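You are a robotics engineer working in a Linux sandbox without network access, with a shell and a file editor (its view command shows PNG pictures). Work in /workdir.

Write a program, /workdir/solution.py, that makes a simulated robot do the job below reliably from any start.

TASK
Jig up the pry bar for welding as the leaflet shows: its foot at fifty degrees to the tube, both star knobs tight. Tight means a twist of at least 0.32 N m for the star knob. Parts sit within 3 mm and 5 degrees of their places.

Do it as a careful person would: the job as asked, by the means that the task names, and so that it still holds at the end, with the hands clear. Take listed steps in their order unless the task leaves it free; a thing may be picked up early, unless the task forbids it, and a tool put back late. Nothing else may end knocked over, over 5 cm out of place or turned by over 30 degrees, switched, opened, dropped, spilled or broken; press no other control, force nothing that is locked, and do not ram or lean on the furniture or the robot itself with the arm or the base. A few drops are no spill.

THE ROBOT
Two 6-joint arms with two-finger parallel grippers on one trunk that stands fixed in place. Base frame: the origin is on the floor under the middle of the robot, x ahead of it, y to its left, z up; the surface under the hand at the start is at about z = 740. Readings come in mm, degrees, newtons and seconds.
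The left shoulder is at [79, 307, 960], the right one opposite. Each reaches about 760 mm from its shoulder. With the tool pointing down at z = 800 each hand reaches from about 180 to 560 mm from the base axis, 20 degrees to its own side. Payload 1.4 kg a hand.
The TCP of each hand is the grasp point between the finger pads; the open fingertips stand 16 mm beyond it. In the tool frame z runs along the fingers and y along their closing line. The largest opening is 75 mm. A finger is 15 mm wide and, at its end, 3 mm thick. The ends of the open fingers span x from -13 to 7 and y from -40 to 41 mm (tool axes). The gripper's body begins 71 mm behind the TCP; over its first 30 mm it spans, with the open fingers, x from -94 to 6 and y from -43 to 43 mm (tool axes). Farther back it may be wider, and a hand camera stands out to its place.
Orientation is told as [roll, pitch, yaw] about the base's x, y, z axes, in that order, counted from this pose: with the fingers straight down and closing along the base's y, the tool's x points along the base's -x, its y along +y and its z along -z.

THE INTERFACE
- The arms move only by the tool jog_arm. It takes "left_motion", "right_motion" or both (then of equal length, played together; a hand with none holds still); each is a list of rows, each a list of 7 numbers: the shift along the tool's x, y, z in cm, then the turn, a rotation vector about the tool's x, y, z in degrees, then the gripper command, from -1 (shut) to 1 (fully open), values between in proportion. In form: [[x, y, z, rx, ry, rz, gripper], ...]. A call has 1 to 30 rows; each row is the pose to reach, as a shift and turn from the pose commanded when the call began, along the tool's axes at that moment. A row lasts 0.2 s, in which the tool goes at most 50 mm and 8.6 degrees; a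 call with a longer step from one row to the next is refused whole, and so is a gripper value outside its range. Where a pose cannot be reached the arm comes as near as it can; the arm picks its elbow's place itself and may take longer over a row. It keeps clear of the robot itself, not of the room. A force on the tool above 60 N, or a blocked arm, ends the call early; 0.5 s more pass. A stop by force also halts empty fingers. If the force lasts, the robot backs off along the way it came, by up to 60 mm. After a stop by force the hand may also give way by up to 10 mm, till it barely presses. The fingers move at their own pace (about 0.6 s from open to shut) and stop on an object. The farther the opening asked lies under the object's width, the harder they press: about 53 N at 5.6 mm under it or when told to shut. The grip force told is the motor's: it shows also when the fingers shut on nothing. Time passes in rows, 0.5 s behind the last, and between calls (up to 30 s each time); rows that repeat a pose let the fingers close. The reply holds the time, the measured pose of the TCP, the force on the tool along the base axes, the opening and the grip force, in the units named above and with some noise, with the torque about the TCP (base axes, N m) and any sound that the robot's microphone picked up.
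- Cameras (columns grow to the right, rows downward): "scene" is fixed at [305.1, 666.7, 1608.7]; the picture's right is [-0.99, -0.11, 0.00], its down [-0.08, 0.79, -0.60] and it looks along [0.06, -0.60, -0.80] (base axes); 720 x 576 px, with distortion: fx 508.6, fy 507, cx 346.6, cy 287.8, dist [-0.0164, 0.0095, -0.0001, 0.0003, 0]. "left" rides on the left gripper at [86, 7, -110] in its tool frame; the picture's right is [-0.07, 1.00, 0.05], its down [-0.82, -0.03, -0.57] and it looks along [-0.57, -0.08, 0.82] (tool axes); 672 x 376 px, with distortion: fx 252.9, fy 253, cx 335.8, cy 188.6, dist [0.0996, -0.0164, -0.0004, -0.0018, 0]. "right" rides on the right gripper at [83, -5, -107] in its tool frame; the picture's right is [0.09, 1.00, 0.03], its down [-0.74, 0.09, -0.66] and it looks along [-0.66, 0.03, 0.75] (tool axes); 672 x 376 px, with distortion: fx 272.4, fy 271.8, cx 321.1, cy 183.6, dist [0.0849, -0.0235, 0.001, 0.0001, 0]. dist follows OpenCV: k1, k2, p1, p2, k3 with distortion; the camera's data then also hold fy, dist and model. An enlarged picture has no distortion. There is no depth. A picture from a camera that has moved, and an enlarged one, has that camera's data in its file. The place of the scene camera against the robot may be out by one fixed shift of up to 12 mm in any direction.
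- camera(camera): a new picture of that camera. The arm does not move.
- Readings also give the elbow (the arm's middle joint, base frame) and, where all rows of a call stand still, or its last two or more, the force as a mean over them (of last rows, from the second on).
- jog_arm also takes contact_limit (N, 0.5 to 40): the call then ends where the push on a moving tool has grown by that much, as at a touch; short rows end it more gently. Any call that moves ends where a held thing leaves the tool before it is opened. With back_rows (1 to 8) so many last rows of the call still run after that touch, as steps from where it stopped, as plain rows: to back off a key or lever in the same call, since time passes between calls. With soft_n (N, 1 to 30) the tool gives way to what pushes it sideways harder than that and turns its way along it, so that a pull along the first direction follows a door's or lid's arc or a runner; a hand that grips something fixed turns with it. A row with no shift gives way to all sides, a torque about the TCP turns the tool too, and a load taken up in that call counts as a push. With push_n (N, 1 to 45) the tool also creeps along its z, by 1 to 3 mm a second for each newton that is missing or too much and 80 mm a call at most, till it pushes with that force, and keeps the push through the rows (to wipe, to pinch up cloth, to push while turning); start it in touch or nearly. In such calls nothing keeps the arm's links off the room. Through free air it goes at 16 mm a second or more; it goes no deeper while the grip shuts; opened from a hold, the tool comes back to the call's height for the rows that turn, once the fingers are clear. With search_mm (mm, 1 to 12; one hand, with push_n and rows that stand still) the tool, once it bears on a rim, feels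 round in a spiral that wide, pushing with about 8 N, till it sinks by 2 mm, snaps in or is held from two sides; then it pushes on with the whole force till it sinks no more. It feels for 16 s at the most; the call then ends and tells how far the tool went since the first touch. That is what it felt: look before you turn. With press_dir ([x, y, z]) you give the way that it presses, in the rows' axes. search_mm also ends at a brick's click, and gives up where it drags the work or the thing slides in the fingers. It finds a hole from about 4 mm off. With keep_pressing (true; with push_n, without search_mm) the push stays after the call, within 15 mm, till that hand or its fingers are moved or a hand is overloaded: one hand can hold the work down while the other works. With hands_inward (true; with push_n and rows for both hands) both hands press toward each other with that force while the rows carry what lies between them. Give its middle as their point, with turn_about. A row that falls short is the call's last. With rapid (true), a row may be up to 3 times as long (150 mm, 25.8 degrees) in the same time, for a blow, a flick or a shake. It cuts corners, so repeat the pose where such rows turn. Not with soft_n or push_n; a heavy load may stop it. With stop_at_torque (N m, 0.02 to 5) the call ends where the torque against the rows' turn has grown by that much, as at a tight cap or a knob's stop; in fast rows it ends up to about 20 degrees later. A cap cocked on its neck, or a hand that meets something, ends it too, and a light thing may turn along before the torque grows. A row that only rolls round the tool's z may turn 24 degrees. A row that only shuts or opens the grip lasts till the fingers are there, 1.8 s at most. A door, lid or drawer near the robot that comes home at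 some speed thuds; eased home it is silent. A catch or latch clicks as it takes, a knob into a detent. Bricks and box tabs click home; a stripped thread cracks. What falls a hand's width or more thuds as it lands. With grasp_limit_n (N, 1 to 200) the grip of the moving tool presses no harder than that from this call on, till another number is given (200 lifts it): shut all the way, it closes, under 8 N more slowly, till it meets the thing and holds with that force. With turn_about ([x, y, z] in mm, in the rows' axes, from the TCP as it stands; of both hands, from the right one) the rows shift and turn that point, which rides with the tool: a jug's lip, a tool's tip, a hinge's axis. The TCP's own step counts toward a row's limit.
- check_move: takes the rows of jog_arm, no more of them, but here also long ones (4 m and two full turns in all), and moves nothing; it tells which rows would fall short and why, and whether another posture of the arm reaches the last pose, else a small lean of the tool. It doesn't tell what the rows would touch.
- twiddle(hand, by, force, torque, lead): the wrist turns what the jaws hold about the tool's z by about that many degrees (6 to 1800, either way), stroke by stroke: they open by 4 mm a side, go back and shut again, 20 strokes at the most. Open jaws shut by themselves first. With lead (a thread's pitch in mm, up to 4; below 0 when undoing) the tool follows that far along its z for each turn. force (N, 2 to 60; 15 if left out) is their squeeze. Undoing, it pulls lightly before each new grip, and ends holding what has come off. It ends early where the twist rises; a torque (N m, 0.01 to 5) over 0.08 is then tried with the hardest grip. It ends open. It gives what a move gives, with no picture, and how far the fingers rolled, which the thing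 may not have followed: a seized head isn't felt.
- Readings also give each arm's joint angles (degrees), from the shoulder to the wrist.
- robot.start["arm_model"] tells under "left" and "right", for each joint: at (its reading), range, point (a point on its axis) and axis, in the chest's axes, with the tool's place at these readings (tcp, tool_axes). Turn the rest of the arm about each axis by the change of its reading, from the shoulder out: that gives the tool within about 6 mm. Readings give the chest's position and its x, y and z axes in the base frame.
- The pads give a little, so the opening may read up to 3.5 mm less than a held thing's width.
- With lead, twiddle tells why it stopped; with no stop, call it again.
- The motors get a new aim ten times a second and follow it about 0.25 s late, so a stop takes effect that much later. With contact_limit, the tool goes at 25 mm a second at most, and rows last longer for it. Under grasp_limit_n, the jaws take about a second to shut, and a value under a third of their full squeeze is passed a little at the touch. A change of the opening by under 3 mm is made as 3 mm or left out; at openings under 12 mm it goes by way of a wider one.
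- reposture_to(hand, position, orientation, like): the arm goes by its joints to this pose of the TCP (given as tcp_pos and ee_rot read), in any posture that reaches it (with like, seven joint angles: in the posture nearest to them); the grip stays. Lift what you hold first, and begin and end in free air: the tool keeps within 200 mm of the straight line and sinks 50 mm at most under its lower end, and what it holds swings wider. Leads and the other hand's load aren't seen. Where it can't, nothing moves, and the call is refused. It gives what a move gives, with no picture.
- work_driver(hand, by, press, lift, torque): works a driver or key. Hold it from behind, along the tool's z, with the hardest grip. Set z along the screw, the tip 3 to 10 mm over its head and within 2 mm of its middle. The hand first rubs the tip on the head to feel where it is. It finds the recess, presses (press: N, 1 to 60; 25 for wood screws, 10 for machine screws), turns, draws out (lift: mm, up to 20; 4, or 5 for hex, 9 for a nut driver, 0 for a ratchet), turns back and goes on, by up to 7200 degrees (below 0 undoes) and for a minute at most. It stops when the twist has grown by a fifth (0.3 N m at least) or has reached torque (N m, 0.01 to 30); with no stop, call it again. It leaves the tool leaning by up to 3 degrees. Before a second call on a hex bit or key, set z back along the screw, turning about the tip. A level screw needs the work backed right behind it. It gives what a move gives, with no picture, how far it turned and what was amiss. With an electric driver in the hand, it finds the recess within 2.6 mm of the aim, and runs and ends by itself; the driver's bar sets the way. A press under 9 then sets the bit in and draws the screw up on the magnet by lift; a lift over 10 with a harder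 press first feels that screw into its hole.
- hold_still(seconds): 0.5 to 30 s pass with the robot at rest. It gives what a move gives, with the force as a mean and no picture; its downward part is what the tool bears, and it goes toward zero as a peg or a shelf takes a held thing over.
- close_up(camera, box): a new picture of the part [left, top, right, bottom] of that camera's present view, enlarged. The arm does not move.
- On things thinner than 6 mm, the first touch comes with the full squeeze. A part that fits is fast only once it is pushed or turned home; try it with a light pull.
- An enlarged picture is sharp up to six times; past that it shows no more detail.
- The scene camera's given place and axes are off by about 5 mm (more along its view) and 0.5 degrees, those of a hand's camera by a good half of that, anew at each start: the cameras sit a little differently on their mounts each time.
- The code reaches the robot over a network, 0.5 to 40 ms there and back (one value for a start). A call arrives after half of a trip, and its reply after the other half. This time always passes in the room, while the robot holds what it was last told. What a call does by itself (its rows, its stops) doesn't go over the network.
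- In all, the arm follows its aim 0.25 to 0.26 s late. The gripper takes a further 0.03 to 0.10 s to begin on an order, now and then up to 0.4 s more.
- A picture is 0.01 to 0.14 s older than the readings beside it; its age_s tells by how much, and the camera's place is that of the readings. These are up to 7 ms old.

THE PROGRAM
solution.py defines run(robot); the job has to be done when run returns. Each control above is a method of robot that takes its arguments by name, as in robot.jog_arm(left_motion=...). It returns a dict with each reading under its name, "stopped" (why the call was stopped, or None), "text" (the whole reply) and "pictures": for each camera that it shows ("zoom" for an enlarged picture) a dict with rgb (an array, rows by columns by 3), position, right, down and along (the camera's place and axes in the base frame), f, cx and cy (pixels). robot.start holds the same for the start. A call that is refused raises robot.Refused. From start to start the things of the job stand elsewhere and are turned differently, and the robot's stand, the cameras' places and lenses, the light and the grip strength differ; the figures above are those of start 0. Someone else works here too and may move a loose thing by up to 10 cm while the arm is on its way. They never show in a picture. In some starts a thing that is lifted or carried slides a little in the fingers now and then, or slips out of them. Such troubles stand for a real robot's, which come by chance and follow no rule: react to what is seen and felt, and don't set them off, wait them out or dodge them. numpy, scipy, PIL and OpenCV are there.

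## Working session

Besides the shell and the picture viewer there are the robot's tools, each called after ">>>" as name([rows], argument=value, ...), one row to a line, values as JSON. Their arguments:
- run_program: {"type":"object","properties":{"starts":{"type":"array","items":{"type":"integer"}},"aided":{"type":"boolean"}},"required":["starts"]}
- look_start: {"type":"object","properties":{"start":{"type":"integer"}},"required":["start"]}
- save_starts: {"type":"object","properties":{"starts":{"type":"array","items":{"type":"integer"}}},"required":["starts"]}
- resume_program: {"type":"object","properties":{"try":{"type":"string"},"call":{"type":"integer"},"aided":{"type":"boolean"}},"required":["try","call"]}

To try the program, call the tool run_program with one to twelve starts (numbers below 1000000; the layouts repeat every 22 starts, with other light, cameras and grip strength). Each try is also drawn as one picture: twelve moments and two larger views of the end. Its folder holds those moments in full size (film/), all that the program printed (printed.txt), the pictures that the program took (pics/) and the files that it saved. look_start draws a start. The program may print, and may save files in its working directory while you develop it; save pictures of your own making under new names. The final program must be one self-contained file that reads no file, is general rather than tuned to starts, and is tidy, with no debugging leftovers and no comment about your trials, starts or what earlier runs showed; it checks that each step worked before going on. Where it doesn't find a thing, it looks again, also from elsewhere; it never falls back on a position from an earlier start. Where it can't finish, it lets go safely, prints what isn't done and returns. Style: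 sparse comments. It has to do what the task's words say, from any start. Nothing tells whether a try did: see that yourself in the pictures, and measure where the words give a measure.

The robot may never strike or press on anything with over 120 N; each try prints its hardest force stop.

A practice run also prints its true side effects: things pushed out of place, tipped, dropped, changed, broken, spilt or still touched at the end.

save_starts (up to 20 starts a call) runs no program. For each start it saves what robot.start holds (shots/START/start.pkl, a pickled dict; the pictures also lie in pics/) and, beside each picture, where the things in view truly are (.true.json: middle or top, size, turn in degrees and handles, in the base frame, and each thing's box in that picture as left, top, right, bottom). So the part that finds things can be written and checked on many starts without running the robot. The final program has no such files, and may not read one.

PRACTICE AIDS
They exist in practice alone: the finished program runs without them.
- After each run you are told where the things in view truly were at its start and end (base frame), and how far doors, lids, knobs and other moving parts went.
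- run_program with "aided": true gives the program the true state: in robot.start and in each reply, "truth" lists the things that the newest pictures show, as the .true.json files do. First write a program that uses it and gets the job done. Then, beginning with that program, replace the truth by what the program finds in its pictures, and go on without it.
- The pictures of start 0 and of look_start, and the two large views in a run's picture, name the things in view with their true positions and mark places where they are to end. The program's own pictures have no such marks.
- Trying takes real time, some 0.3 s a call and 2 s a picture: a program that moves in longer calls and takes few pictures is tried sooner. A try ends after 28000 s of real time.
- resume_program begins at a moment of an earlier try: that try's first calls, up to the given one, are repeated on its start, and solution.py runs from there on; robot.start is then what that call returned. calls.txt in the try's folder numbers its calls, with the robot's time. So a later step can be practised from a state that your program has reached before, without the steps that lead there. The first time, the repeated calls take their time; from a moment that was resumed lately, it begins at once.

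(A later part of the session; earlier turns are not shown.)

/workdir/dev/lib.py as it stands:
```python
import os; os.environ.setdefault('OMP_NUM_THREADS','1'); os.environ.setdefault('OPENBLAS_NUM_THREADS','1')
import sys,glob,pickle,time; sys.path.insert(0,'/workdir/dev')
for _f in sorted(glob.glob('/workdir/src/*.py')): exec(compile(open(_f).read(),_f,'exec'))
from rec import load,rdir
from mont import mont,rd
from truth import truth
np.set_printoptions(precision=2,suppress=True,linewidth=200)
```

```bash
cd /workdir && wc -l src/*.py && cat dev/build.sh && ls runs | tail -20 && cat src/d_arm.py
```

```text
   161 src/a_geom.py
   334 src/b_shapes.py
   540 src/c_vision.py
   235 src/d_arm.py
   343 src/e_room.py
   164 src/f_search.py
   250 src/g_plan.py
   345 src/h_hands.py
   305 src/i_job.py
  2677 total
#!/bin/bash
# build.sh final|dev
cd /workdir
if [ "$1" = final ]; then cat src/*.py > solution.py; python3 -m py_compile solution.py && wc -l solution.py
else cat > solution.py <<'E2'
exec(open('/workdir/dev/lib.py').read()); exec(open('/workdir/dev/trace.py').read())
def body(job):
    job.work()
    job.leave()
    ROBOT.camera(camera='scene')
def run(robot): dev_run(robot,body)
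E2
fi
032_start52
032_start54
032_start55
032_start58
032_start59
032_start60
033_start44
033_start46
033_start49
033_start50
033_start51
033_start55
033_start57
033_start58
033_start59
033_start62
033_start64
033_start67
034_start51
034_start64


# -------------------------------------------------------------------- arms

class Trouble(Exception):
    """A step did not go as planned."""


class Lost(Trouble):
    def __init__(self, part):
        super().__init__(f"the {part.kind} is not where it was")
        self.part = part


OPEN = 75.0
# How far the joints' zeros, the arm's foot, the camera's mount, the sag, the tool and the plate's size may be off.
ERROR_SPREAD = np.r_[0.5, 0.6, 0.7, 3, 1.5, 2, 13, 13, 10, 0.35, 0.5, 0.6, 3, 3, 3, 0.3, 0.3, 0.3,
                     0.1, 0.1, 0.3, 0.2, 1, 2.3, 2.5, 1]
SAG = np.array([0.17, 0.15, 0.62, 0.48])
TRUNK_LEAN = -0.9 * Y
JOINT_PLAY = 0.09


class Arm:
    """One arm: its readings, its moves, and a model of where its hand truly is."""

    def __init__(self, robot, side):
        self.robot, self.side, self.sign = robot, side, 1 if side == "left" else -1
        self.base = np.round(robot.start["chest position"]) + (60, 300 * self.sign, 0)
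        self.read(robot.start)
        self.aim, self.opening = self.q, OPEN
        picture = robot.start["pictures"][side]
        self.given_mount = inv(forward(self.base, self.q)) @ camera_pose(picture)
        self.lens = View(picture, np.eye(4), None)
        self.error, self.fix = np.zeros(len(ERROR_SPREAD)), np.eye(4)
        self.sightings, self.mount_fit = [], None
        self.partner, self.load, self.grip = None, None, None
        self.housing = apply(self.given_mount, box((-12, 12), (-12, 12), (-26, 0)))
        self.fittings = MOTOR + Body.of(self.housing, rod((-16, 0, -121), self.housing.mean(0), 6))
        fingers, rest = Body(jaws(OPEN).solids[:-1]).skin(18), (PALM + self.fittings).skin(18)
        self.fitting_points, self.outline = self.fittings.skin(11), np.vstack([fingers, rest])
        self.jaw_travel = np.vstack([np.sign(fingers) * Y / 2, 0 * rest])
        rays = at_height(np.stack(np.meshgrid(np.linspace(-1.05, 1.05, 43), np.linspace(-0.55, 0.55, 23)), -1), 1)
        hidden = jaws(OPEN).hides(apply(self.given_mount, 300 * rays.reshape(-1, 3)), self.given_mount[:3, 3], -4)
        self.window = np.float32(~hidden).reshape(rays.shape[:2])

    def read(self, reply):
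        R = Rotation.from_euler("xyz", reply[self.side + "_ee_rot"], degrees=True).as_matrix()
        self.q = inverse(self.base, pose(reply[self.side + "_tcp_pos"], R @ np.diag([-1, 1, -1])))[0]
        self.width = reply[self.side + "_width"]
        self.reply = reply

    def read_picture(self, picture):
        """A picture tells the arm's posture afresh."""
        self.q = inverse(self.base, camera_pose(picture) @ inv(self.given_mount))[0]

    def foot(self, error):
        return self.fix @ pose(self.base + error[6:9], rot(TRUNK_LEAN + error[9:12]))

    @staticmethod
    def flex(q, error):
        """By how much the joints truly stand off their readings."""
        lift, elbow, pitch = np.moveaxis(np.radians(np.cumsum(q[..., 1:4], -1)), -1, 0)
        swing, none = np.radians(q[..., 4]), 0 * lift
        hand = np.sin(pitch) * np.cos(swing)
        fore = np.sin(elbow - np.radians(FOREARM_BEND)) + 0.3 * hand - 1
        levers = np.stack([none, 1.5 * np.sin(lift) + fore, fore, hand, np.cos(pitch) * np.sin(swing), none], -1)
        drift = nudge(q, error[22:25] + (4.19 * error[3], -0.77 * error[5], -0.77 * error[3]))
        drift /= np.maximum(np.abs(drift).max(-1, keepdims=True) / 8.6, 1)
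        return error[:6] + levers * np.r_[0, SAG + error[18:22], 0] + drift

    def frames(self, q, error=None):
        error = self.error if error is None else error
        return self.foot(error) @ np.array(link_frames(0 * X, q + self.flex(q, error)))

    def tool_at(self, q, error=None):
        return self.frames(q, error)[-1]

    @property
    def tool(self):
        return self.tool_at(self.q)

    def mount(self, error=None):
        error = self.error if error is None else error
        return shifted(turned(self.given_mount, error[15:18], self.given_mount[:3, 3]), error[12:15])

    def joints(self, T, rounds=6):
        """The joint readings that truly bring the tool to these poses, and their margin to the joints' ends."""
        true, margin = inverse(0 * X, inv(self.foot(self.error)) @ T)
        q = true
        for _ in range(rounds):
            q = true - self.flex(q, self.error)
        straight = (np.minimum(q, true)[..., 2] - FOREARM_BEND - 10) / 2
        ends = np.minimum(q - LOW, HIGH - q).min(-1)
        return q, np.min([ends - 6 * (ends < 1), straight, margin + 1], 0)

    def body(self, q=None, fittings=True):
        frames = self.frames(self.q if q is None else q)
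        hand = (jaws(self.width) + (self.fittings if fittings else Body())).moved(frames[-1])
        return sum((link.moved(frame) for link, frame in zip(LINKS, frames)), hand)

    def cargo(self):
        return self.load.shape.body.moved(self.tool @ self.grip) if self.load else Body()

    def note(self, view, fit):
        """Keeps where a picture of a known thing shows the hand's camera to have been."""
        nudged = self.tool_at(view.q + JOINT_PLAY * np.eye(6)) @ inv(self.tool_at(view.q))
        play = np.c_[apply(nudged, [fit.centre])[:, 0] - fit.centre, rotvec(nudged)]
        whiten = np.linalg.inv(np.linalg.cholesky(fit.covariance + play.T @ play))
        self.sightings.append((view.q, inv(view.T) @ fit.motion, fit.centre, whiten))

    def note_fingers(self, views):
        """Finds the camera's place on the hand from where it sees the open fingers."""
        for view in views:
            view.T, view.robot_body = self.given_mount, Body()
        fingers = Thing("finger", finger_shape(OPEN), np.eye(4))
        fit = Fit([fingers], views, spread=(6, 0.3), reaches=(9, 5, 2.5, 1))
        fit.covariance += np.diag(np.repeat((0.3, 0.3), 3) ** 2)
        self.mount_fit = fit if fit.support > 0.35 else None

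    def calibrate(self, origin, size_spread=1e-5):
        """Fits the model to all sightings; returns by what factor the plate is larger than assumed."""
        q, seen, centres, whiten = (np.array(column) for column in zip(*self.sightings))
        self.fix = np.eye(4)

        def misses(x):
            error = x * ERROR_SPREAD
            cameras = self.tool_at(q, error) @ self.mount(error)
            cameras[:, :3, 3] = origin + (cameras[:, :3, 3] - origin) / (1 + error[-1] * size_spread)
            motion = cameras @ seen
            table = (whiten @ np.c_[apply(motion, centres[:, None])[:, 0] - centres, rotvec(motion)][..., None])[..., 0]
            if self.mount_fit:
                fit = self.mount_fit
                motion = self.mount(error) @ inv(self.given_mount) @ fit.motion
                miss = np.r_[apply(motion, fit.centre) - fit.centre, rotvec(motion)]
                table = np.vstack([table, np.linalg.solve(np.linalg.cholesky(fit.covariance), miss)])
            return table

        x = np.zeros(len(ERROR_SPREAD))
        for tolerance in (1e7, 1e4, 500, 60, 25, 25):
            table = misses(x)
            weight = np.repeat(1 / (1 + (table ** 2).sum(1) / tolerance), 6)
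            J = np.stack([(misses(x + step) - table).ravel() / 1e-3 for step in 1e-3 * np.eye(len(x))], 1)
            x = x - np.linalg.solve(J.T @ (J * weight[:, None]) + np.eye(len(x)), J.T @ (weight * table.ravel()) + x)
        self.error = x * ERROR_SPREAD
        return 1 + self.error[-1] * size_spread

    def eased(self, path):
        """The waypoints, with the tool leaned as little as keeps the joints off their ends."""
        tools = self.tool_at(path)
        if self.joints(tools, 3)[1].min() > 0:
            return path
        turns = np.multiply.outer(np.outer(np.arange(0, 7, 0.5), (1, -1)).ravel(), rot(path[:, :1] * Z) @ Y)
        q, margin = self.joints(turned(tools, turns, tools[:, :3, 3]))
        best = (np.minimum(margin, -0.5) - norm(turns) / 10).argmax(0)
        return np.clip(path + q[best, np.arange(len(path))] - q[0], LOW - 1, HIGH + 1)

    def play(self, path, **options):
        steps = inv(forward(self.base, self.aim)) @ forward(self.base, path)
        motion = np.c_[steps[:, :3, 3] / 10, rotvec(steps), np.full(len(path), 2 * self.opening / OPEN - 1)]
        try:
            reply = self.robot.jog_arm(**{self.side + "_motion": motion.tolist()}, **options)
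            for arm in (self, self.partner):
                arm.read(reply)
            stopped = reply["stopped"] or "out of reach" * ("out of reach" in reply["text"])
            self.aim = self.q if stopped else path[-1]
            if stopped and not reply["stopped"]:
                position, orientation, like = (reply[self.side + key] for key in ("_tcp_pos", "_ee_rot", "_joint angles"))
                self.robot.reposture_to(hand=self.side, position=position, orientation=orientation, like=like)
        except self.robot.Refused as refusal:
            raise Trouble(f"a move of the {self.side} arm was refused: {refusal}") from None
        return stopped

    def send(self, path, **options):
        """Plays joint waypoints, one a row; returns why the arm stopped early, if it did."""
        path = self.eased(np.reshape(path, (-1, 6)))
        for rows in np.array_split(path, -(-len(path) // 30)):
            if stopped := self.play(rows, **options):
                break
        if stopped and self.load:
            self.play([self.aim] * 4)
        if self.load and self.width < 2.5:
            raise Lost(self.unload())
        return stopped

    def unload(self):
        part, self.load = self.load, None
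        part.T = self.tool @ self.grip
        return part

    def rows(self, corners, step=45.0, turn=8.0):
        """Waypoints through the corners of a joint path that start and end gently."""
        fine = np.concatenate([np.linspace(a, b, 30) for a, b in zip([self.aim] + list(corners), corners)])
        tools = forward(self.base, fine)
        distance, angle = gap(tools[:-1], tools[1:])
        clock = np.r_[0, np.cumsum(np.maximum(distance / step, angle / turn) + 1e-9)]
        count = int(np.ceil(clock[-1] + 0.99))
        pace = np.r_[0.5, np.ones(count - 2), 0.5] if count > 1 else np.ones(1)
        times = np.cumsum(pace) / pace.sum() * clock[-1]
        return np.stack([np.interp(times, clock, column) for column in fine.T], 1)

    def move(self, corners, **options):
        stopped = self.send(self.rows(corners, *((30, 6) if self.load else ())), **options)
        if stopped:
            raise Trouble(f"the {self.side} arm was stopped: {stopped}")

    def line(self, T, step=12.0, **options):
        """Moves the tool straight to a pose, as far as the arm reaches; returns why it stopped early, if it did."""
        distance, angle = gap(self.tool, T)
        q, margin = self.joints(blend(self.tool, T, np.linspace(0, 1, int(max(distance / step, angle / 5)) + 2)))
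        return self.send(q[1:max(np.cumprod(margin > min(margin[0] - 1, -2)).sum(), 2)], **options)

    def reach(self, T, tolerance=3.0):
        """Moves the tool straight to a pose and makes up for the joints' lag, but does not push on if held up."""
        stopped, last_miss = self.line(T), np.inf
        for _ in range(4):
            miss = (T - self.tool)[:3, 3]
            if stopped or norm(miss) < tolerance or norm(miss) > max(4, 0.8 * last_miss):
                break
            last_miss, turn = norm(miss), rotvec(T @ inv(self.tool))
            stopped = self.shift(unit(miss) * min(norm(miss), 8), unit(turn) * np.clip(norm(turn) - 0.7, 0, 2), T[:3, 3])
        if stopped:
            raise Trouble(f"the {self.side} arm was stopped: {stopped}")

    def displaced(self, shift, turn, about):
        """The arm's aim changed by small steps, wherever the tool has got to."""
        aim = self.tool_at(self.aim)
        return self.aim + self.joints(shifted(turned(aim, turn, about), shift))[0] - self.joints(aim)[0]

    def shift(self, shift, turn=0 * X, about=0 * X):
        return self.send(self.rows([self.displaced(shift, turn, about)], 8))

    def open(self, opening):
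        self.opening = min(opening, OPEN)
        self.send(self.aim)
```

```bash
cd /workdir && cat src/e_room.py
```

```text
# -------------------------------------------------------------------- room

BENCH_GUESS = 740.0
AREA = np.array([(130.0, -580), (880, 800)])
WORK_RADIUS = 655.0
JOINT_REACH = np.array([6, 6, 5, 3, 3, 2])
FINGER_SKIN = np.vstack([Body.of(FINGER[0]).skin(3.5), Body.of(*FINGER[1:]).skin(7)])
PALM_SKIN = PALM.skin(11)
LINK_SKINS = [link.skin(28) for link in LINKS]


def finger_points(width):
    finger = FINGER_SKIN + Y * width / 2
    return np.vstack([finger, finger * (1, -1, 1)])


class Room:
    """The two arms, the cameras, and all that is known to stand on the bench."""

    def __init__(self, robot):
        self.robot, self.rng = robot, np.random.default_rng(0)
        self.arms = [Arm(robot, "left"), Arm(robot, "right")]
        self.arms[0].partner, self.arms[1].partner = self.arms[::-1]
        picture = robot.start["pictures"]["scene"]
        self.scene = View(picture, camera_pose(picture), None)
        self.bench = BENCH_GUESS
        self.plate, self.leaflet, self.fixtures, self.parts, self.seated = None, None, [], [], []
        self.berths, self.shapes = {}, {}

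    def things(self, *left_out):
        """Everything that is known to stand on the bench."""
        left_out += tuple(arm.load for arm in self.arms)
        return [thing for thing in self.fixtures + self.parts if thing not in left_out]

    def standing(self, *left_out):
        return Body(solid for thing in self.things(*left_out) for solid in thing.body.solids)

    def top_at(self, spot):
        """The height of the bench, board or plate under a spot."""
        heights = self.bench + np.arange(0.5, 32)
        solid = sum((thing.body for thing in self.fixtures), Body()).distance(at_height(spot[:2]) + heights[:, None] * Z) < 0
        return self.bench + solid.sum()

    def nearest_arm(self, spot):
        return min(self.arms, key=lambda arm: norm(arm.base - spot))

    def in_the_way_of(self, arm):
        return self.standing() + arm.partner.body() + arm.partner.cargo() + TRUNK

    def elbow_room(self, points):
        """How far points lie inside the space that is free of walls: round the robot, and round the jig."""
        xy, side = points[..., :2], self.scene.eye[1]
        own = np.min([xy[..., 1] - min(-440, side), max(440, side) - xy[..., 1], 480 - xy[..., 0]], 0)
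        return np.maximum(own, WORK_RADIUS - norm(xy - self.plate.T[:2, 3])) if self.plate else own

    def clearance(self, arm, q, obstacles, floor=None, hand=True):
        """How far the arm and its load stay from everything, itself included, in each of these postures."""
        frames = arm.frames(np.reshape(q, (-1, 6)))
        outline = arm.outline - arm.jaw_travel * (OPEN - (arm.width if hand else 40))
        outline = np.vstack([outline, apply(arm.grip, arm.load.shape.skin)]) if arm.load and hand else outline
        outer = apply(frames[-1], outline)
        points = np.concatenate([outer] * hand + [apply(frames[i], LINK_SKINS[i]) for i in (2, 3)], 1)
        gaps = [obstacles.distance(points).min(1), self.elbow_room(points).min(1) + 25,
                points[..., 2].min(1) - (self.bench if floor is None else floor)]
        gaps += [2 * TRUNK.distance(apply(forward(arm.base, np.reshape(q, (-1, 6))), outline)).min(1) - 8]
        far_out = outer[:, norm(outline + TOOL) > 80]
        gaps += [LINKS[i].distance(apply(inv(frames[i]), far_out)).min(1) + 15 for i in range(3)]
        wrist_reach = (inv(frames[0]) @ frames[4])[:, 0, 3]
        return np.min(gaps + [wrist_reach - 50], 0)

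    def path(self, arm, goal, margin):
        """Corners of a joint path to a posture that keeps the margin, or as much of it as its ends allow."""
        obstacles, start = self.in_the_way_of(arm), arm.q
        ends = arm.tool_at(np.array([start, goal]))
        snug = np.minimum(self.clearance(arm, [start, goal], obstacles), margin)

        def free(a, b):
            q = np.linspace(a, b, 4 + int(np.abs(b - a) @ JOINT_REACH / 20))
            for some in (q[::-6], q):
                distance, angle = gap(ends[:, None], arm.tool_at(some)[None])
                need = np.minimum(snug[:, None] - 3 + (distance + angle) * margin / 250, margin).min(0)
                if (self.clearance(arm, some, obstacles) < need).any():
                    return False
            return True

        def exits(length):
            for branches, T in zip(trees, ends):
                for way in (Z, -T[:3, 2]):
                    q, spare = arm.joints(shifted(T, length * way))
                    q = q if spare > 0 else np.clip(branches[0][0] - (0, length / 7, 0, 0, 0, 0), LOW, HIGH)
                    yield q

        def detours():
            for length in (40, 90, 160):
                yield from exits(length)
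            for attempt in range(120):
                via = start + self.rng.uniform(0, 1, 6) * (goal - start) + self.rng.normal(0, 8 + attempt / 4, 6)
                yield np.clip(via + (0, -20, 5, 0, 0, 0), LOW + (4, 4, 27, 4, 4, 4), HIGH - 4)

        trees = [[[start]], [[goal]]]
        if free(start, goal):
            return [goal]
        for via in detours():
            links = [next((branch + [via] for branch in branches[:7] + branches[7:][-3:] if free(branch[-1], via)), None)
                     for branches in trees]
            if all(links):
                return links[0][1:] + links[1][-2::-1]
            for branches, link in zip(trees, links):
                branches += [link] * bool(link)
        return None

    def travel(self, arm, goal):
        """Takes the arm to a posture along a path that touches nothing."""
        goal = np.clip(goal, LOW + 1, HIGH - 1)
        corners = self.path(arm, goal, 25) or self.path(arm, goal, 12)
        if not corners:
            raise Trouble(f"the {arm.side} arm finds no free path")
        arm.fix = np.eye(4)
        arm.move(corners)

    def choose_berth(self, arm, spots):
        """A posture clear of the work that hides few of these spots from the scene camera."""
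        q = self.rng.uniform((0, -70, 70, 0, 0, -60), (135, 45, 160, 82, 0, 60), (500, 6)) * (arm.sign, 1, 1, 1, 1, 1)
        q = np.vstack([self.berths.get(arm, q[0]), q])
        hand = apply(arm.tool_at(q), arm.outline)
        compact = (norm((hand - arm.base)[..., :2]).max(1) < 400) & (hand[..., 0].max(1) < 330)
        aside = ((hand[..., 1] * arm.sign).min(1) > 400) & bool(self.plate)
        q = q[compact | aside]
        q = q[self.clearance(arm, q, self.standing() + TRUNK, self.bench + 130) > 35][:70]
        hidden = [arm.body(posture).hides(spots, self.scene.eye, -15).mean() for posture in q]
        return q[np.argmin(hidden + np.minimum(norm(q - arm.q), 50) / 2000 + np.abs(q[:, 0] - 60 * arm.sign) / 3000)]

    def clear_view(self, spots):
        for arm in self.arms:
            self.berths[arm] = self.choose_berth(arm, spots)
            self.park(arm)

    def parked(self, arm):
        return arm.body(self.berths[arm])

    def park(self, arm):
        if np.abs(arm.q - self.berths[arm]).max() > 3:
            self.travel(arm, self.berths[arm])

    def picture(self, arm, frame):
        """A close-up by an arm's camera, or by the scene camera if no arm is given."""
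        reply = self.robot.close_up(camera=arm.side if arm else "scene", box=[float(v) for v in np.ravel(frame)])
        if arm:
            arm.read_picture(reply["pictures"]["zoom"])
        robot_body = sum((a.body(fittings=a is not arm) for a in self.arms), TRUNK)
        return View(reply["pictures"]["zoom"], self.camera(arm).T, robot_body, arm)

    def camera(self, arm):
        if arm is None:
            return self.scene
        arm.lens.T = arm.tool @ arm.mount()
        return arm.lens

    def picture_of(self, arm, points, border=8.0):
        """A close-up of these points with a border in mm, or None if the camera does not face them."""
        lens = self.camera(arm)
        pixels = lens.project(points)
        border = border * lens.f / norm(points - lens.eye).min() + 3
        low, high = np.clip([pixels.min(0) - border, pixels.max(0) + border], 0, lens.size)
        if (high - low).min() < border:
            return None
        half = lens.size / 2 * max(((high - low) / lens.size).max(), 1 / 7)
        middle = np.clip((low + high) / 2, half, lens.size - half)
        return self.picture(arm, [middle - half, middle + half])

    def viewpoints(self, arm, target, distance, slant, count=1500, above=17.0):
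        """Postures in which the hand's camera sees the target over its fingers."""
        angles = self.rng.uniform((-180, 180 - slant[1], -180), (180, 180 - slant[0], 180), (count, 3))
        R = Rotation.from_euler("ZYZ", angles, degrees=True).as_matrix()
        cameras = pose(target - R[..., 2] * self.rng.uniform(*distance, (count, 1)), R @ rot(-above * X))
        q, margin = arm.joints(cameras @ inv(arm.mount()))
        return q[margin > 5]

    def go_to_first(self, arm, postures, floor):
        """Goes to the first of these postures that is free and can be reached."""
        obstacles = self.in_the_way_of(arm)
        free = (q for q in postures[:150] if self.clearance(arm, q, obstacles, floor)[0] > 30)
        for q in itertools.islice(free, 3):
            try:
                self.travel(arm, q)
                return True
            except Trouble:
                continue
        return False

    def outlook(self, arm, cameras, spots):
        """What the hand's camera, from each of these poses, would tell about each spot, as a 3 x 3 matrix."""
        local, rays = apply(inv(cameras), spots), spots - cameras[:, None, :3, 3]
        free = lookup(arm.window, (local[..., :2] / np.maximum(local[..., 2:], 1) + (1.05, 0.55)) * 20)
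        way = unit(rays)
        weight = free * np.minimum(250 / norm(rays), 1.2) ** 2 * np.interp(-way[..., 2], (0.5, 0.75, 0.97, 1), (0, 1, 1, 0.5))
        return weight[..., None, None] * (np.eye(3) - way[..., None] * way[..., None, :])

    def tour(self, arm, spots, count, distance, floor, knowledge):
        """Takes the hand's camera to places that show the spots from many sides, and halts at each."""
        aims = spots[self.rng.integers(len(spots), size=8000)]
        q = self.viewpoints(arm, aims, distance, (5, 50), len(aims))
        q = q[np.abs(q[:, 4]) < 50][:400]
        q = q[self.clearance(arm, q, self.in_the_way_of(arm), floor) > 30] if len(q) else q
        outlooks, chosen = self.outlook(arm, arm.tool_at(q) @ arm.mount(), spots) if len(q) else [], []
        for _ in range(min(count, len(q))):
            best = np.log(np.linalg.det(knowledge + outlooks)).sum(1).argmax()
            knowledge += outlooks[best]
            outlooks[best] = 0
            chosen.append(q[best])
        while chosen:
            chosen.sort(key=lambda posture: -norm((posture - arm.q) * (2, 1, 1, 1, 1, 1)))
            if self.go_to_first(arm, [chosen.pop()], floor):
                yield

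    def likely_spots(self, count):
        side = self.rng.normal((0, 380, 0), (150, 130, 0), (count, 3)) * self.rng.choice([-1, 1], (count, 1))
        spots = at_height(self.plate.T[:2, 3], self.bench + 20) + side @ self.leaflet.T[:3, :3].T
        return spots[((spots[:, :2] > AREA[0]) & (spots[:, :2] < AREA[1])).all(1)]

    def scene_pictures(self, area):
        xs, ys = (np.linspace(low, high, int((high - low) / 380) + 2) for low, high in area.T)
        return [self.picture_of(None, box(x, y, [self.bench + 20]), 0) for x in zip(xs, xs[1:]) for y in zip(ys, ys[1:])]

    def survey(self, area, spots, count, distance):
        """Pictures of an area of the bench by the scene camera, and of some spots in it by each hand's camera."""
        self.clear_view(spots)
        views, knowledge = self.scene_pictures(area), np.tile(0.3 * np.eye(3), (len(spots), 1, 1))
        for arm in self.arms:
            for _ in self.tour(arm, spots, count, distance, self.bench + 85, knowledge):
                views.append(self.picture_of(arm, spots, 50))
            self.park(arm)
        return [view for view in views if view]

    def survey_patch(self, centre, radius, count):
        area = centre[:2] + np.array([[-radius - 50], [radius + 50]])
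        spots = at_height(circle(radius * self.rng.uniform(0.1, 1, 60), 60, centre[:2]), self.bench + 25)
        return self.survey(area, spots, count, (160 + radius / 3, 340)), area

    def spot_plate(self):
        """A fit of the plate, at its drawn size, to the scene camera's picture."""
        height = BENCH_GUESS + PLATE_TOP
        for xs, ys in (((270, 720), (-220, 470)), ((180, 760), (-450, 200)), ((180, 760), (0, 700))) * 2:
            self.clear_view(self.rng.uniform((xs[0], ys[0], height), (xs[1], ys[1], height), (200, 3)))
            view = self.picture_of(None, box(xs, ys, [height]))
            guesses = plate_guesses(view, height) if view else []
            if len(guesses):
                fit = self.refit_plate(seek_plate(view, guesses, 1.0, self.rng))
                if fit.found[0] > 250 and fit.support > 0.5:
                    return fit
        raise Trouble("the jig plate is not to be seen")

    def refit_plate(self, rough):
        view = self.picture_of(None, apply(rough.T, MARK_POINTS))
        return Fit([Plate(rough.T, 1.0)], [view], spread=(20, 5), reaches=(6, 3, 1.5)) if view else rough

    def level_on(self, fit):
        """Levels the room's frame on the plate; its size follows from the guessed height until the arms know better."""
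        eye = self.scene.eye
        scale = (eye[2] - BENCH_GUESS - PLATE_TOP) / (eye[2] - fit.T[2, 3])
        seen = pose(eye + (fit.T[:3, 3] - eye) * scale, fit.T[:3, :3])
        level = pose(seen[:3, 3]) @ spin(heading(seen[:3, 0]))
        self.scene.T, fit.T = level @ inv(seen) @ self.scene.T, level @ inv(seen) @ fit.T
        self.plate = Plate(level, scale)
        whole = self.picture(None, [(0, 0), self.scene.size])
        self.leaflet = seek_leaflet(whole, at_height(level[:2, 3], self.bench), self.rng)
        self.fixtures = [self.plate, self.leaflet]

    def find_plate(self):
        fit = self.spot_plate()
        self.level_on(fit)
        self.clear_view(np.vstack([apply(self.plate.T, MARK_POINTS[::2]), self.likely_spots(150)]))
        self.level_on(max(fit, self.refit_plate(fit), key=lambda each: each.found[0]))

    def sight_plate(self, arm, lost=False):
        """Looks at the plate through the hand's camera and improves the arm's model by it."""
        plate = self.plate
        view = self.picture_of(arm, apply(plate.T, MARK_POINTS * plate.scale), 40 if lost else 5)
        if view is None:
            return None
        if lost:
            turns, shifts = self.rng.normal(0, 3.2, (6000, 3)), self.rng.normal(0, 8, (6000, 3))
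            share = self.rng.uniform(0, 1.5, (6000, 1))
            guesses = shifted(turned(plate.T, turns * share, arm.tool[:3, 3]), shifts * share)
            fit = seek_plate(view, guesses, plate.scale, self.rng)
            fit.motion = fit.T @ inv(plate.T)
        else:
            fit = Fit([plate], [view], self.standing(plate), (3, 1), (3, 1.5, 1))
        if fit.found[0] < (300 if lost else 80) or fit.support < 0.45:
            return None
        arm.note(view, fit)
        return fit

    def learn_arms(self):
        """Looks at the plate from several sides to learn each arm's errors and the plate's size."""
        origin, factors = self.plate.T[:3, 3], []
        for arm in self.arms:
            tried, fingers = [], []
            while len(arm.sightings) < 8 and len(tried) < 16:
                q = self.viewpoints(arm, origin, (230, 400), (5, 50), 4000, 12)
                q = q[np.abs(q[:, 4]) < 55]
                novelty = norm((q[:, None] - tried) * (2, 1, 1, 1, 1.5, 0.6)).min(1) if tried else -norm(q[:, 4:])
                order = np.argsort(-novelty)
                reached = self.go_to_first(arm, q[order], self.bench + 75)
                tried.append(arm.q if reached else q[order[0]])
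                if reached and self.sight_plate(arm, lost=True):
                    if len(fingers) < 3:
                        fingers.append(self.picture_of(arm, apply(arm.tool, box((-30, 6), (-48, 48), (-12, 16))), 4))
                        arm.note_fingers(fingers)
                    factor = arm.calibrate(origin, 0.015)
            if len(arm.sightings) < 4:
                raise Trouble(f"the {arm.side} hand's camera does not find the plate")
            factors.append(factor)
            self.park(arm)
        return factors

    def rescale(self, factor):
        origin = self.plate.T[:3, 3]

        def grown(T):
            return pose(origin + (T[:3, 3] - origin) * factor, T[:3, :3])

        self.scene.T = grown(self.scene.T)
        self.plate = self.fixtures[0] = Plate(self.plate.T, self.plate.scale * factor)
        self.bench = origin[2] - PLATE_TOP * self.plate.scale
        self.shapes = part_shapes(self.plate.scale)
        for arm in self.arms:
            arm.sightings = [(q, inv(grown(inv(seen))), *rest) for q, seen, *rest in arm.sightings]
            arm.calibrate(origin)

    def recalibrate(self, views, landmarks):
        """Improves the arms' models by what these pictures show of known things."""
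        for arm in self.arms:
            own = [view for view in views if view.arm is arm]
            for view, thing in itertools.product(own, landmarks):
                fit = Fit([thing], [view], self.standing(thing), (8, 1.5), (12, 6, 3, 1.5))
                if fit.found[0] > 400 and fit.support > 0.5:
                    arm.note(view, fit)
            arm.calibrate(self.plate.T[:3, 3])
            for view in own:
                view.T = arm.tool_at(view.q) @ arm.mount()
```

```bash
cd /workdir && cat src/h_hands.py
```

```text
# ---------------------------------------------------------------- handling

THREAD_PITCH, SNUG_TORQUE, FINAL_TORQUE, PROOF_TORQUE = 1.25, 0.25, 0.7, 0.5
# How far, in mm and degrees, a part may be off when it has been set into its place, and when it surely lies on its seat.
SET_IN, LYING = (np.diag(np.power(spread, -2.0)) for spread in ((3, 3, 0.6, 3, 3, 4), (3, 3, 0.05, 0.3, 0.3, 2)))


def longest_run(flags):
    runs = [list(run) for flag, run in itertools.groupby(range(len(flags)), flags.__getitem__) if flag]
    return max(runs, key=len, default=[])


def levelled(part, goal):
    """The part's pose with the height and the tilt of the goal."""
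    T = turned(part.T, align(part.T[:3, 2], goal[:3, 2]), part.centre)
    return shifted(T, (goal - T)[2, 3] * Z)


class Hands:
    """Takes parts up, hands them over and sets them in, guided by the cameras."""

    def __init__(self, room):
        self.room = room
        self.studs = Shape([prism(circle(4, 16, spot), 0, STUD_TOP) for spot in STUDS], scale=room.plate.scale)

    def pictures(self, cameras, thing, border):
        views = [self.room.picture_of(camera, apply(thing.T, thing.shape.corners), border) for camera in cameras]
        return [view for view in views if view]

    def locate(self, part, views, spread, scene_slack):
        """Finds a part near where it is thought to be."""
        room, cover = self.room, self.room.standing(part)
        slacks = [0 if view.arm else scene_slack for view in views]

        def fit_from(T, reaches):
            return Fit([Thing(part.kind, part.shape, T)], views, cover, spread, reaches, slacks, 0.008)

        fits = [fit_from(part.T, reaches) for reaches in ((2, 1, 0.7), (5, 3, 1.5, 0.7))]
        if max(fit.support for fit in fits) < 0.75:
            gallery = Gallery(part.kind, part.shape, part.centre, views, cover)
            steps = room.rng.multivariate_normal(np.zeros(6), np.linalg.inv(information(spread)), 3000) * 2
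            tried = shifted(turned(part.T, steps[:, 3:], part.centre), steps[:, :3])
            better, _ = climb(gallery.score, tried, [(12, 40, 1.2, 2), (3, 60, 0.6, 1)], room.rng, part.shape)
            fits += [fit_from(T, (3, 1.5, 0.7)) for T in better]
        poses = np.array([fit.T for fit in fits])
        steps = np.c_[apply(poses, [part.shape.centre])[:, 0] - part.centre, rotvec(poses @ inv(part.T))]
        surprise = np.log1p((steps @ information(spread) * steps).sum(1))
        fit = fits[np.argmax([fit.support for fit in fits] - 0.04 * surprise)]
        near = [bool(view.arm) for view in views]
        if fit.support < 0.42 or fit.found[near].sum() < 0.42 * fit.expected[near].sum() - 5:
            raise Lost(part)
        part.T = fit.T
        return fit

    def look_at(self, part, arm, spread, scene_slack=2.0):
        return self.locate(part, self.pictures([arm, None], part, 18), spread, scene_slack)

    def inspect(self, arm, scene_slack=2.0, doubt=(3, 0.7, 3, 3, 8, 3)):
        """Finds how the part sits in the fingers."""
        part, axes = arm.load, np.kron(np.eye(2), arm.tool[:3, :3])
        part.T = arm.tool @ arm.grip
        firm, slid = (axes * np.power(spread, -2.0) @ axes.T for spread in (doubt, np.add(doubt, (5, 0.3, 5, 2, 32, 2))))
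        try:
            self.look_at(part, arm, firm, scene_slack)
        except Lost:
            self.locate(part, self.pictures([arm, None], part, 45), slid, scene_slack)
        arm.grip = inv(arm.tool) @ part.T

    def jig(self):
        return [self.room.plate, Thing("studs", self.studs, self.room.plate.T)] + self.room.seated

    def sight_jig(self, arm):
        """Corrects the arm's model, for this place only, by what its camera sees of the jig."""
        marks, views = self.jig(), self.pictures([arm], self.room.plate, 8)
        lever, centre = np.eye(6), np.mean([mark.centre for mark in marks], 0)
        lever[:3, 3:] = np.radians(np.cross(np.eye(3), arm.tool[:3, 3] - centre)).T
        spread, cover = lever.T @ information((3, 0.7)) @ lever, self.room.standing() + arm.cargo()
        fits = [Fit(marks, views, cover, spread, reaches) for reaches in ((2, 1, 0.7), (6, 3, 1.5, 0.7))]
        if max(map(SUPPORT, fits)) < 0.55:
            fits.append(Fit(marks, views, cover, spread, (16, 10, 6, 3, 1.5, 0.7)))
        fit = max(fits, key=SUPPORT)
        if fit.support < 0.45 or fit.found[0] < 100:
            return None
        arm.fix = inv(fit.motion) @ arm.fix
        return fit

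    def follow_jig(self):
        """Looks whether the plate has slid on the bench; returns the scene camera's picture of it."""
        marks, views = self.jig(), self.pictures([None], self.room.plate, 10)
        fit = max((Fit(marks, views, self.room.standing(), FLAT, reaches)
                   for reaches in ((2, 1), (8, 4, 2, 1), (25, 15, 8, 4, 2, 1))), key=SUPPORT)
        corners = apply(marks[0].T, marks[0].shape.corners)
        if fit.support > 0.45 and fit.found[0] > 250 and norm(apply(fit.motion, corners) - corners).max() > 1:
            for mark in marks:
                mark.T = fit.motion @ mark.T
        return views

    def go_near(self, arm, tool, way, distance):
        """Travels to a pose that lies as much of this distance short of the given one as the arm can reach."""
        q, margin = arm.joints(shifted(tool, np.outer(np.linspace(distance, 0, 8), way)))
        self.room.travel(arm, q[np.minimum(margin, 2).argmax()])

    def withdraw(self, arm, opening):
        arm.open(opening)
        arm.line(backed(arm.tool, 45))

    def grasp(self, arm, part, grip, width, obstacles, give=0.0):
        """Brings the open jaws round the part, looking again on the way, and shuts them."""
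        tool, plays, distances = part.T @ grip, np.arange(PLAY, 50, 2), np.arange(16, 46, 3)
        spare = np.array([obstacles.distance(apply(tool, finger_points(width + play))).min() for play in plays])
        opening = width + max(plays[np.cumprod(spare > min(spare[0] - 1, 0)).sum() - 1] / 2 + 1, PLAY)
        pads = apply(grip @ pose(np.outer(distances, -Z)), PAD)
        standoff = distances[np.minimum(part.shape.body.distance(pads).min(1), 4).argmax()]
        arm.open(opening)
        self.go_near(arm, backed(tool, standoff + 12), -tool[:3, 2], 35)
        for distance in (standoff, 0):
            self.look_at(part, arm, (4, 3) if distance else (1.5, 1))
            shift, turn = gap(part.T @ grip, tool)
            if shift > 10 or turn > 8:
                raise Trouble(f"the {part.kind} lies otherwise than it seemed")
            if not distance and abs((inv(part.T @ grip) @ arm.tool)[1, 3]) > (opening - width) / 4:
                arm.reach(backed(part.T @ grip, standoff), 1.5)
            arm.reach(backed(part.T @ grip, distance), 3 if distance else 0.8)
        if gap(arm.tool, part.T @ grip)[0] > 4:
            self.withdraw(arm, opening)
            raise Trouble(f"something keeps the fingers from the {part.kind}")
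        arm.open(0)
        if not width - give - 7 < arm.width < width + 5:
            self.withdraw(arm, max(opening, arm.width + PLAY))
            raise Trouble(f"the jaws missed the {part.kind}")
        arm.load, arm.grip = part, inv(arm.tool) @ part.T
        arm.grip[1, 3] = inv(grip)[1, 3]

    def pick(self, arm, part, hold, lift):
        grip, squares = inv(part.T) @ hold.pose @ hold.grip, symmetry(part.kind, self.room.plate.scale) @ hold.grip
        skews = gap(squares, grip)[1]
        grips = blend(squares[skews.argmin()], grip, np.linspace(0, 1, 7))
        low, high = jaw_span(part.shape, grips)
        self.room.park(arm.partner)
        self.grasp(arm, part, grip, hold.width, self.room.standing(part) + TRUNK, np.ptp(high - low))
        arm.reach(shifted(arm.tool, lift * Z), 10)
        if skews.min() > 3:
            # The opening tells how far the jaws have turned the part square to them.
            best = np.abs(high - low - arm.width).argmin()
            arm.grip = shifted(inv(grips[best]), -(low + high)[best] / 2 * Y)
            self.inspect(arm, doubt=(4, 2, 4, 10, 10, 10))
        self.inspect(arm)

    def drag(self, arm, part):
        """Draws a part that no grip can reach nearer, with the fingertips on its top."""
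        obstacles, inward = self.room.standing(part), unit((arm.base - part.centre) * (1, 1, 0))
        pulls = np.multiply.outer(np.arange(10, 80, 10), rot(np.outer(np.arange(-60, 61, 15), Z)) @ inward)
        free = obstacles.distance(apply(shifted(part.T, pulls + 6 * Z), part.shape.skin)).min(-1) > 2
        pull = pulls.reshape(-1, 3)[(free.cumprod(0) * (pulls @ inward)).argmax()]
        leans = rot(np.outer(np.arange(100, 170, 3), np.cross(inward, Z)))
        tools = backed(pose(part.centre - 4 * inward, leans)[:, None] @ ROUND, TIP).reshape(-1, 4, 4)
        tools[:, 2, 3] += part.body.high[:, 2].max() - apply(tools, finger_points(0))[..., 2].min(1)
        ends = np.array([tools, shifted(tools, pull)])
        spare = np.min([*arm.joints(ends)[1]] + [slack(arm, end, 0, obstacles, self.room.bench) for end in ends], 0)
        if spare.max() < -2 or not free[0].any():
            raise Trouble(f"the {part.kind} is out of reach")
        touch = shifted(tools[spare.argmax()], -part.centre)
        self.room.park(arm.partner)
        arm.open(0)
        self.go_near(arm, shifted(touch, part.centre + 25 * Z), Z, 10)
        self.look_at(part, arm, (4, 3))
        arm.reach(shifted(touch, part.centre + 5 * Z))
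        for step in (-13 * Z, pull, 45 * Z):
            arm.shift(step)
        part.T = shifted(part.T, pull)
        arm.open(OPEN)

    def let_go(self, arm):
        arm.unload()
        self.withdraw(arm, arm.width + PLAY + 1.5)

    def hand_over(self, giver, grip, width, meeting):
        room, part = self.room, giver.load
        taker = giver.partner
        posture = giver.joints(meeting @ inv(giver.grip))[0]
        if room.clearance(giver, posture, taker.body())[0] < 35:
            room.park(taker)
        room.travel(giver, posture)
        giver.reach(meeting @ inv(giver.grip), 6)
        self.inspect(giver)
        if gap(part.T @ grip, meeting @ grip)[1] > 10:
            raise Trouble(f"the {part.kind} has turned in the fingers")
        self.grasp(taker, part, grip, width, giver.body())
        self.let_go(giver)
        self.inspect(taker)

    def steer(self, arm, goal, share=1.0, turning=True):
        """Moves the load by a share of what it is off a pose."""
        part = arm.load
        part.T = arm.tool @ arm.grip
        arm.shift(share * (apply(goal, part.shape.centre) - part.centre), turning * rotvec(goal @ inv(part.T)), part.centre)

    def aim(self, arm, goal, depth):
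        """Brings the load down to just over a pose, looking after each step."""
        for attempt, height in enumerate(depth + np.r_[9, 6.5, 5, 4, 4, 4, 4]):
            sighted = self.sight_jig(arm)
            if attempt < 2:
                self.inspect(arm, 0.3 if sighted else 2.0)
                if arm.joints(goal @ inv(arm.grip))[1] < -8:
                    raise Trouble(f"the {arm.load.kind} has turned in the fingers")
            off = apply(arm.tool @ arm.grip - goal, arm.load.shape.corners)
            if attempt and norm(off[:, :2]).mean() < 0.4 + 0.12 * attempt and off[:, 2].mean() < height + 5:
                break
            self.steer(arm, shifted(goal, height * Z), 0.65 if attempt > 1 else 1, attempt < 3)

    def lower(self, arm, goal, beyond=1.5, wiggles=0):
        """Lowers the load to a pose, wiggling it where it sticks; returns how high over the pose it stays."""
        def strain():
            return np.array([(arm.tool - arm.tool_at(arm.aim))[2, 3], arm.reply[arm.side + "_force"][2]])

        shape, ring, free = arm.load.shape, np.vstack([at_height(circle(1, 6))] * 2 + [0 * X]), strain()
        turn, stuck_at = rotvec(goal @ inv(arm.tool @ arm.grip)), []
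        for _ in range(36):
            centre, (lag, push) = apply(arm.tool @ arm.grip, shape.centre), strain() - free
            off = centre - apply(goal, shape.centre)
            if (lag < 3 or lag < 7 and push < 6) and off[2] - lag > -beyond:
                sideways = np.clip(0.6 * (norm(off[:2]) - 0.6), 0, 0.7) * unit(off * (1, 1, 0))
                step = min(3.5, off[2] - lag + beyond + 0.5)
                share = step / max(off[2] - 3, step)
                arm.shift(-sideways - step * Z, share * turn, centre)
                turn = (1 - share) * turn
            elif off[2] > 1.8 and sum(height < off[2] + 3 for height in stuck_at) < wiggles:
                stuck_at.append(off[2])
                turns = np.vstack([1.5 * ring[:6], ring[6:, 1:2] * 2.5 * Z]) * min(40 / shape.radius, 1)
                arm.send(arm.displaced(2 * ring, turns, centre))
            else:
                break
        return off[2]

    def slide_in(self, arm, way, goal):
        """Moves the foot on along its way, lets its heel down past the stop pin, and sets it level."""
        for waypoint in way:
            self.sight_jig(arm)
            self.steer(arm, waypoint)
            self.steer(arm, waypoint, 0.65, False)
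        height = 14 + self.lower(arm, shifted(way[-1], -14 * Z), 0)
        return height if height > 18 else self.lower(arm, goal @ pose(TIP_FIRST[-1, :3, 3] * (1, 1, 0)), wiggles=2)

    def seat(self, arm, goal):
        """Sets the load into its place; where it does not go in, tries a little nearer and farther."""
        part = arm.load
        way = goal @ TIP_FIRST if part.kind == "foot" else goal[None]
        depth = (12 if part.kind == "foot" else DEPTH[part.kind]) * self.room.plate.scale
        self.room.park(arm.partner)
        self.go_near(arm, shifted(way[0] @ inv(arm.grip), (depth + 12) * Z), Z, 10)
        for offset in np.outer((0, 1.5, -1.5, 3, -3), unit((goal[:3, 3] - self.room.camera(arm).eye) * (1, 1, 0))):
            entry, *onward = shifted(way, offset)
            self.aim(arm, entry, depth)
            height = self.lower(arm, entry, 0 if onward else 1.5, 2)
            if onward and height < 5:
                height = self.slide_in(arm, onward, shifted(goal, offset))
            if height < min(3.5, depth / 2):
                return
            rise = apply(entry - arm.tool_at(arm.aim) @ arm.grip, part.shape.centre)[2] + depth + 10
            arm.shift((rise + WEIGHT.get(part.kind, 0)) * Z)
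        raise Trouble(f"the {part.kind} does not go into its place")

    def true_up(self, arm, goal):
        """Lets the load stand, and pushes it lengthwise on its seat until it lies just short of its stop pin."""
        part, opening = arm.unload(), arm.width + PLAY + 1.5
        try:
            for attempt in range(4):
                arm.open(opening)
                part.T = levelled(part, goal)
                self.look_at(part, arm, LYING, 0.3 if self.sight_jig(arm) else 2.0)
                miss = apply(part.T - goal, part.shape.centre) @ goal[:3, 0] + 0.3
                if abs(miss) < 0.8 + 0.2 * attempt:
                    break
                arm.open(0)
                way, start, steps = -np.sign(miss) * goal[:3, 0], arm.tool, 0
                while (arm.tool - start)[:3, 3] @ way < abs(miss) and steps < 7 + abs(miss):
                    arm.shift(way)
                    steps += 1
                arm.shift(-0.6 * (steps - (arm.tool - start)[:3, 3] @ way) * way)
        finally:
            self.withdraw(arm, opening)

    def set_down(self, arm, goal):
        self.room.park(arm.partner)
        self.go_near(arm, shifted(goal @ inv(arm.grip), 15 * Z), Z, 10)
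        self.lower(arm, goal, 10)
        self.let_go(arm)

    def turning_arc(self, knob, seat):
        """The arm, and its longest run of tool poses, by which a knob can be turned clockwise."""
        room, options = self.room, []
        obstacles = room.standing(knob) + TRUNK
        for arm, lean in itertools.product(room.arms, (15, 30, 40, 46)):
            grip = pose(14 * Z, rot((180 - lean) * Y)) @ pose((6 - TIP) * Z)
            ring = seat @ spin(np.arange(360, 0, -8.0)) @ grip
            q, margin = arm.joints(np.array([ring, shifted(ring, 12 * Z), backed(ring, 35)]))
            free = (margin.min(0) > 2) & (slack(arm, ring, 50, obstacles) > 0)
            free &= room.clearance(arm, q[0], obstacles + room.parked(arm.partner), hand=False) > 15
            run = np.int32(longest_run(np.tile(free, 2)))
            run = run[max(len(run) - 24, 0) // 2:][:24] % len(ring)
            options.append((len(run) - lean / 6 if len(run) > 2 else -99, arm, ring[run]))
        return max(options, key=operator.itemgetter(0))[1:]

    def screw(self, knob, seat):
        """Turns a knob down its stud, stroke by stroke, until it takes the final twist."""
        arm, arc = self.turning_arc(knob, seat)
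        if len(arc) < 3:
            raise Trouble("no hand can turn the knob")
        self.room.park(arm.partner)
        height, opening = np.clip((inv(seat) @ knob.T)[2, 3], 0, 8), 38 * self.room.plate.scale + 12
        entry, lead = shifted(arc[len(arc) // 2], height * Z), THREAD_PITCH * 8 * (len(arc) - 1) / 360
        self.go_near(arm, backed(entry, 27), -entry[:3, 2], 15)
        arm.open(opening)
        try:
            for distance in (15, 0):
                self.sight_jig(arm)
                arm.reach(backed(entry, distance), 1.5)
            arm.send(arm.joints(shifted(arc[len(arc) // 2::-1], height * Z))[0])
            for _ in range(int((height + 2.5) / lead) + 2):
                heights = np.maximum(height - np.linspace(0, lead, len(arc)), 0)
                q, height = arm.joints(shifted(arc, np.outer(heights, Z)))[0], heights[-1]
                if self.stroke(arm, q, seat[:3, 3]):
                    return arm
                arm.open(opening)
                arm.send(q[norm(q - arm.aim).argmin()::-1])
            raise Trouble("the knob does not get tight")
        finally:
            self.withdraw(arm, opening)

    def stroke(self, arm, q, axis):
        """Grips the knob and turns it through these postures; tells whether it has become tight."""
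        arm.open(0)
        if arm.width < 28:
            raise Trouble("the jaws missed the knob")
        if not arm.send(q[1:], stop_at_torque=SNUG_TORQUE):
            return False
        rest = q[norm(q - arm.q).argmin() + 1:]
        if not len(rest) or not arm.send(arm.rows(rest[:10], turn=3.2), stop_at_torque=FINAL_TORQUE):
            return False
        arm.shift(0 * Z, -7 * Z, axis)
        torque = arm.reply[arm.side + "_ft_torque"][2]
        arm.send(arm.q)
        return torque > PROOF_TORQUE
```

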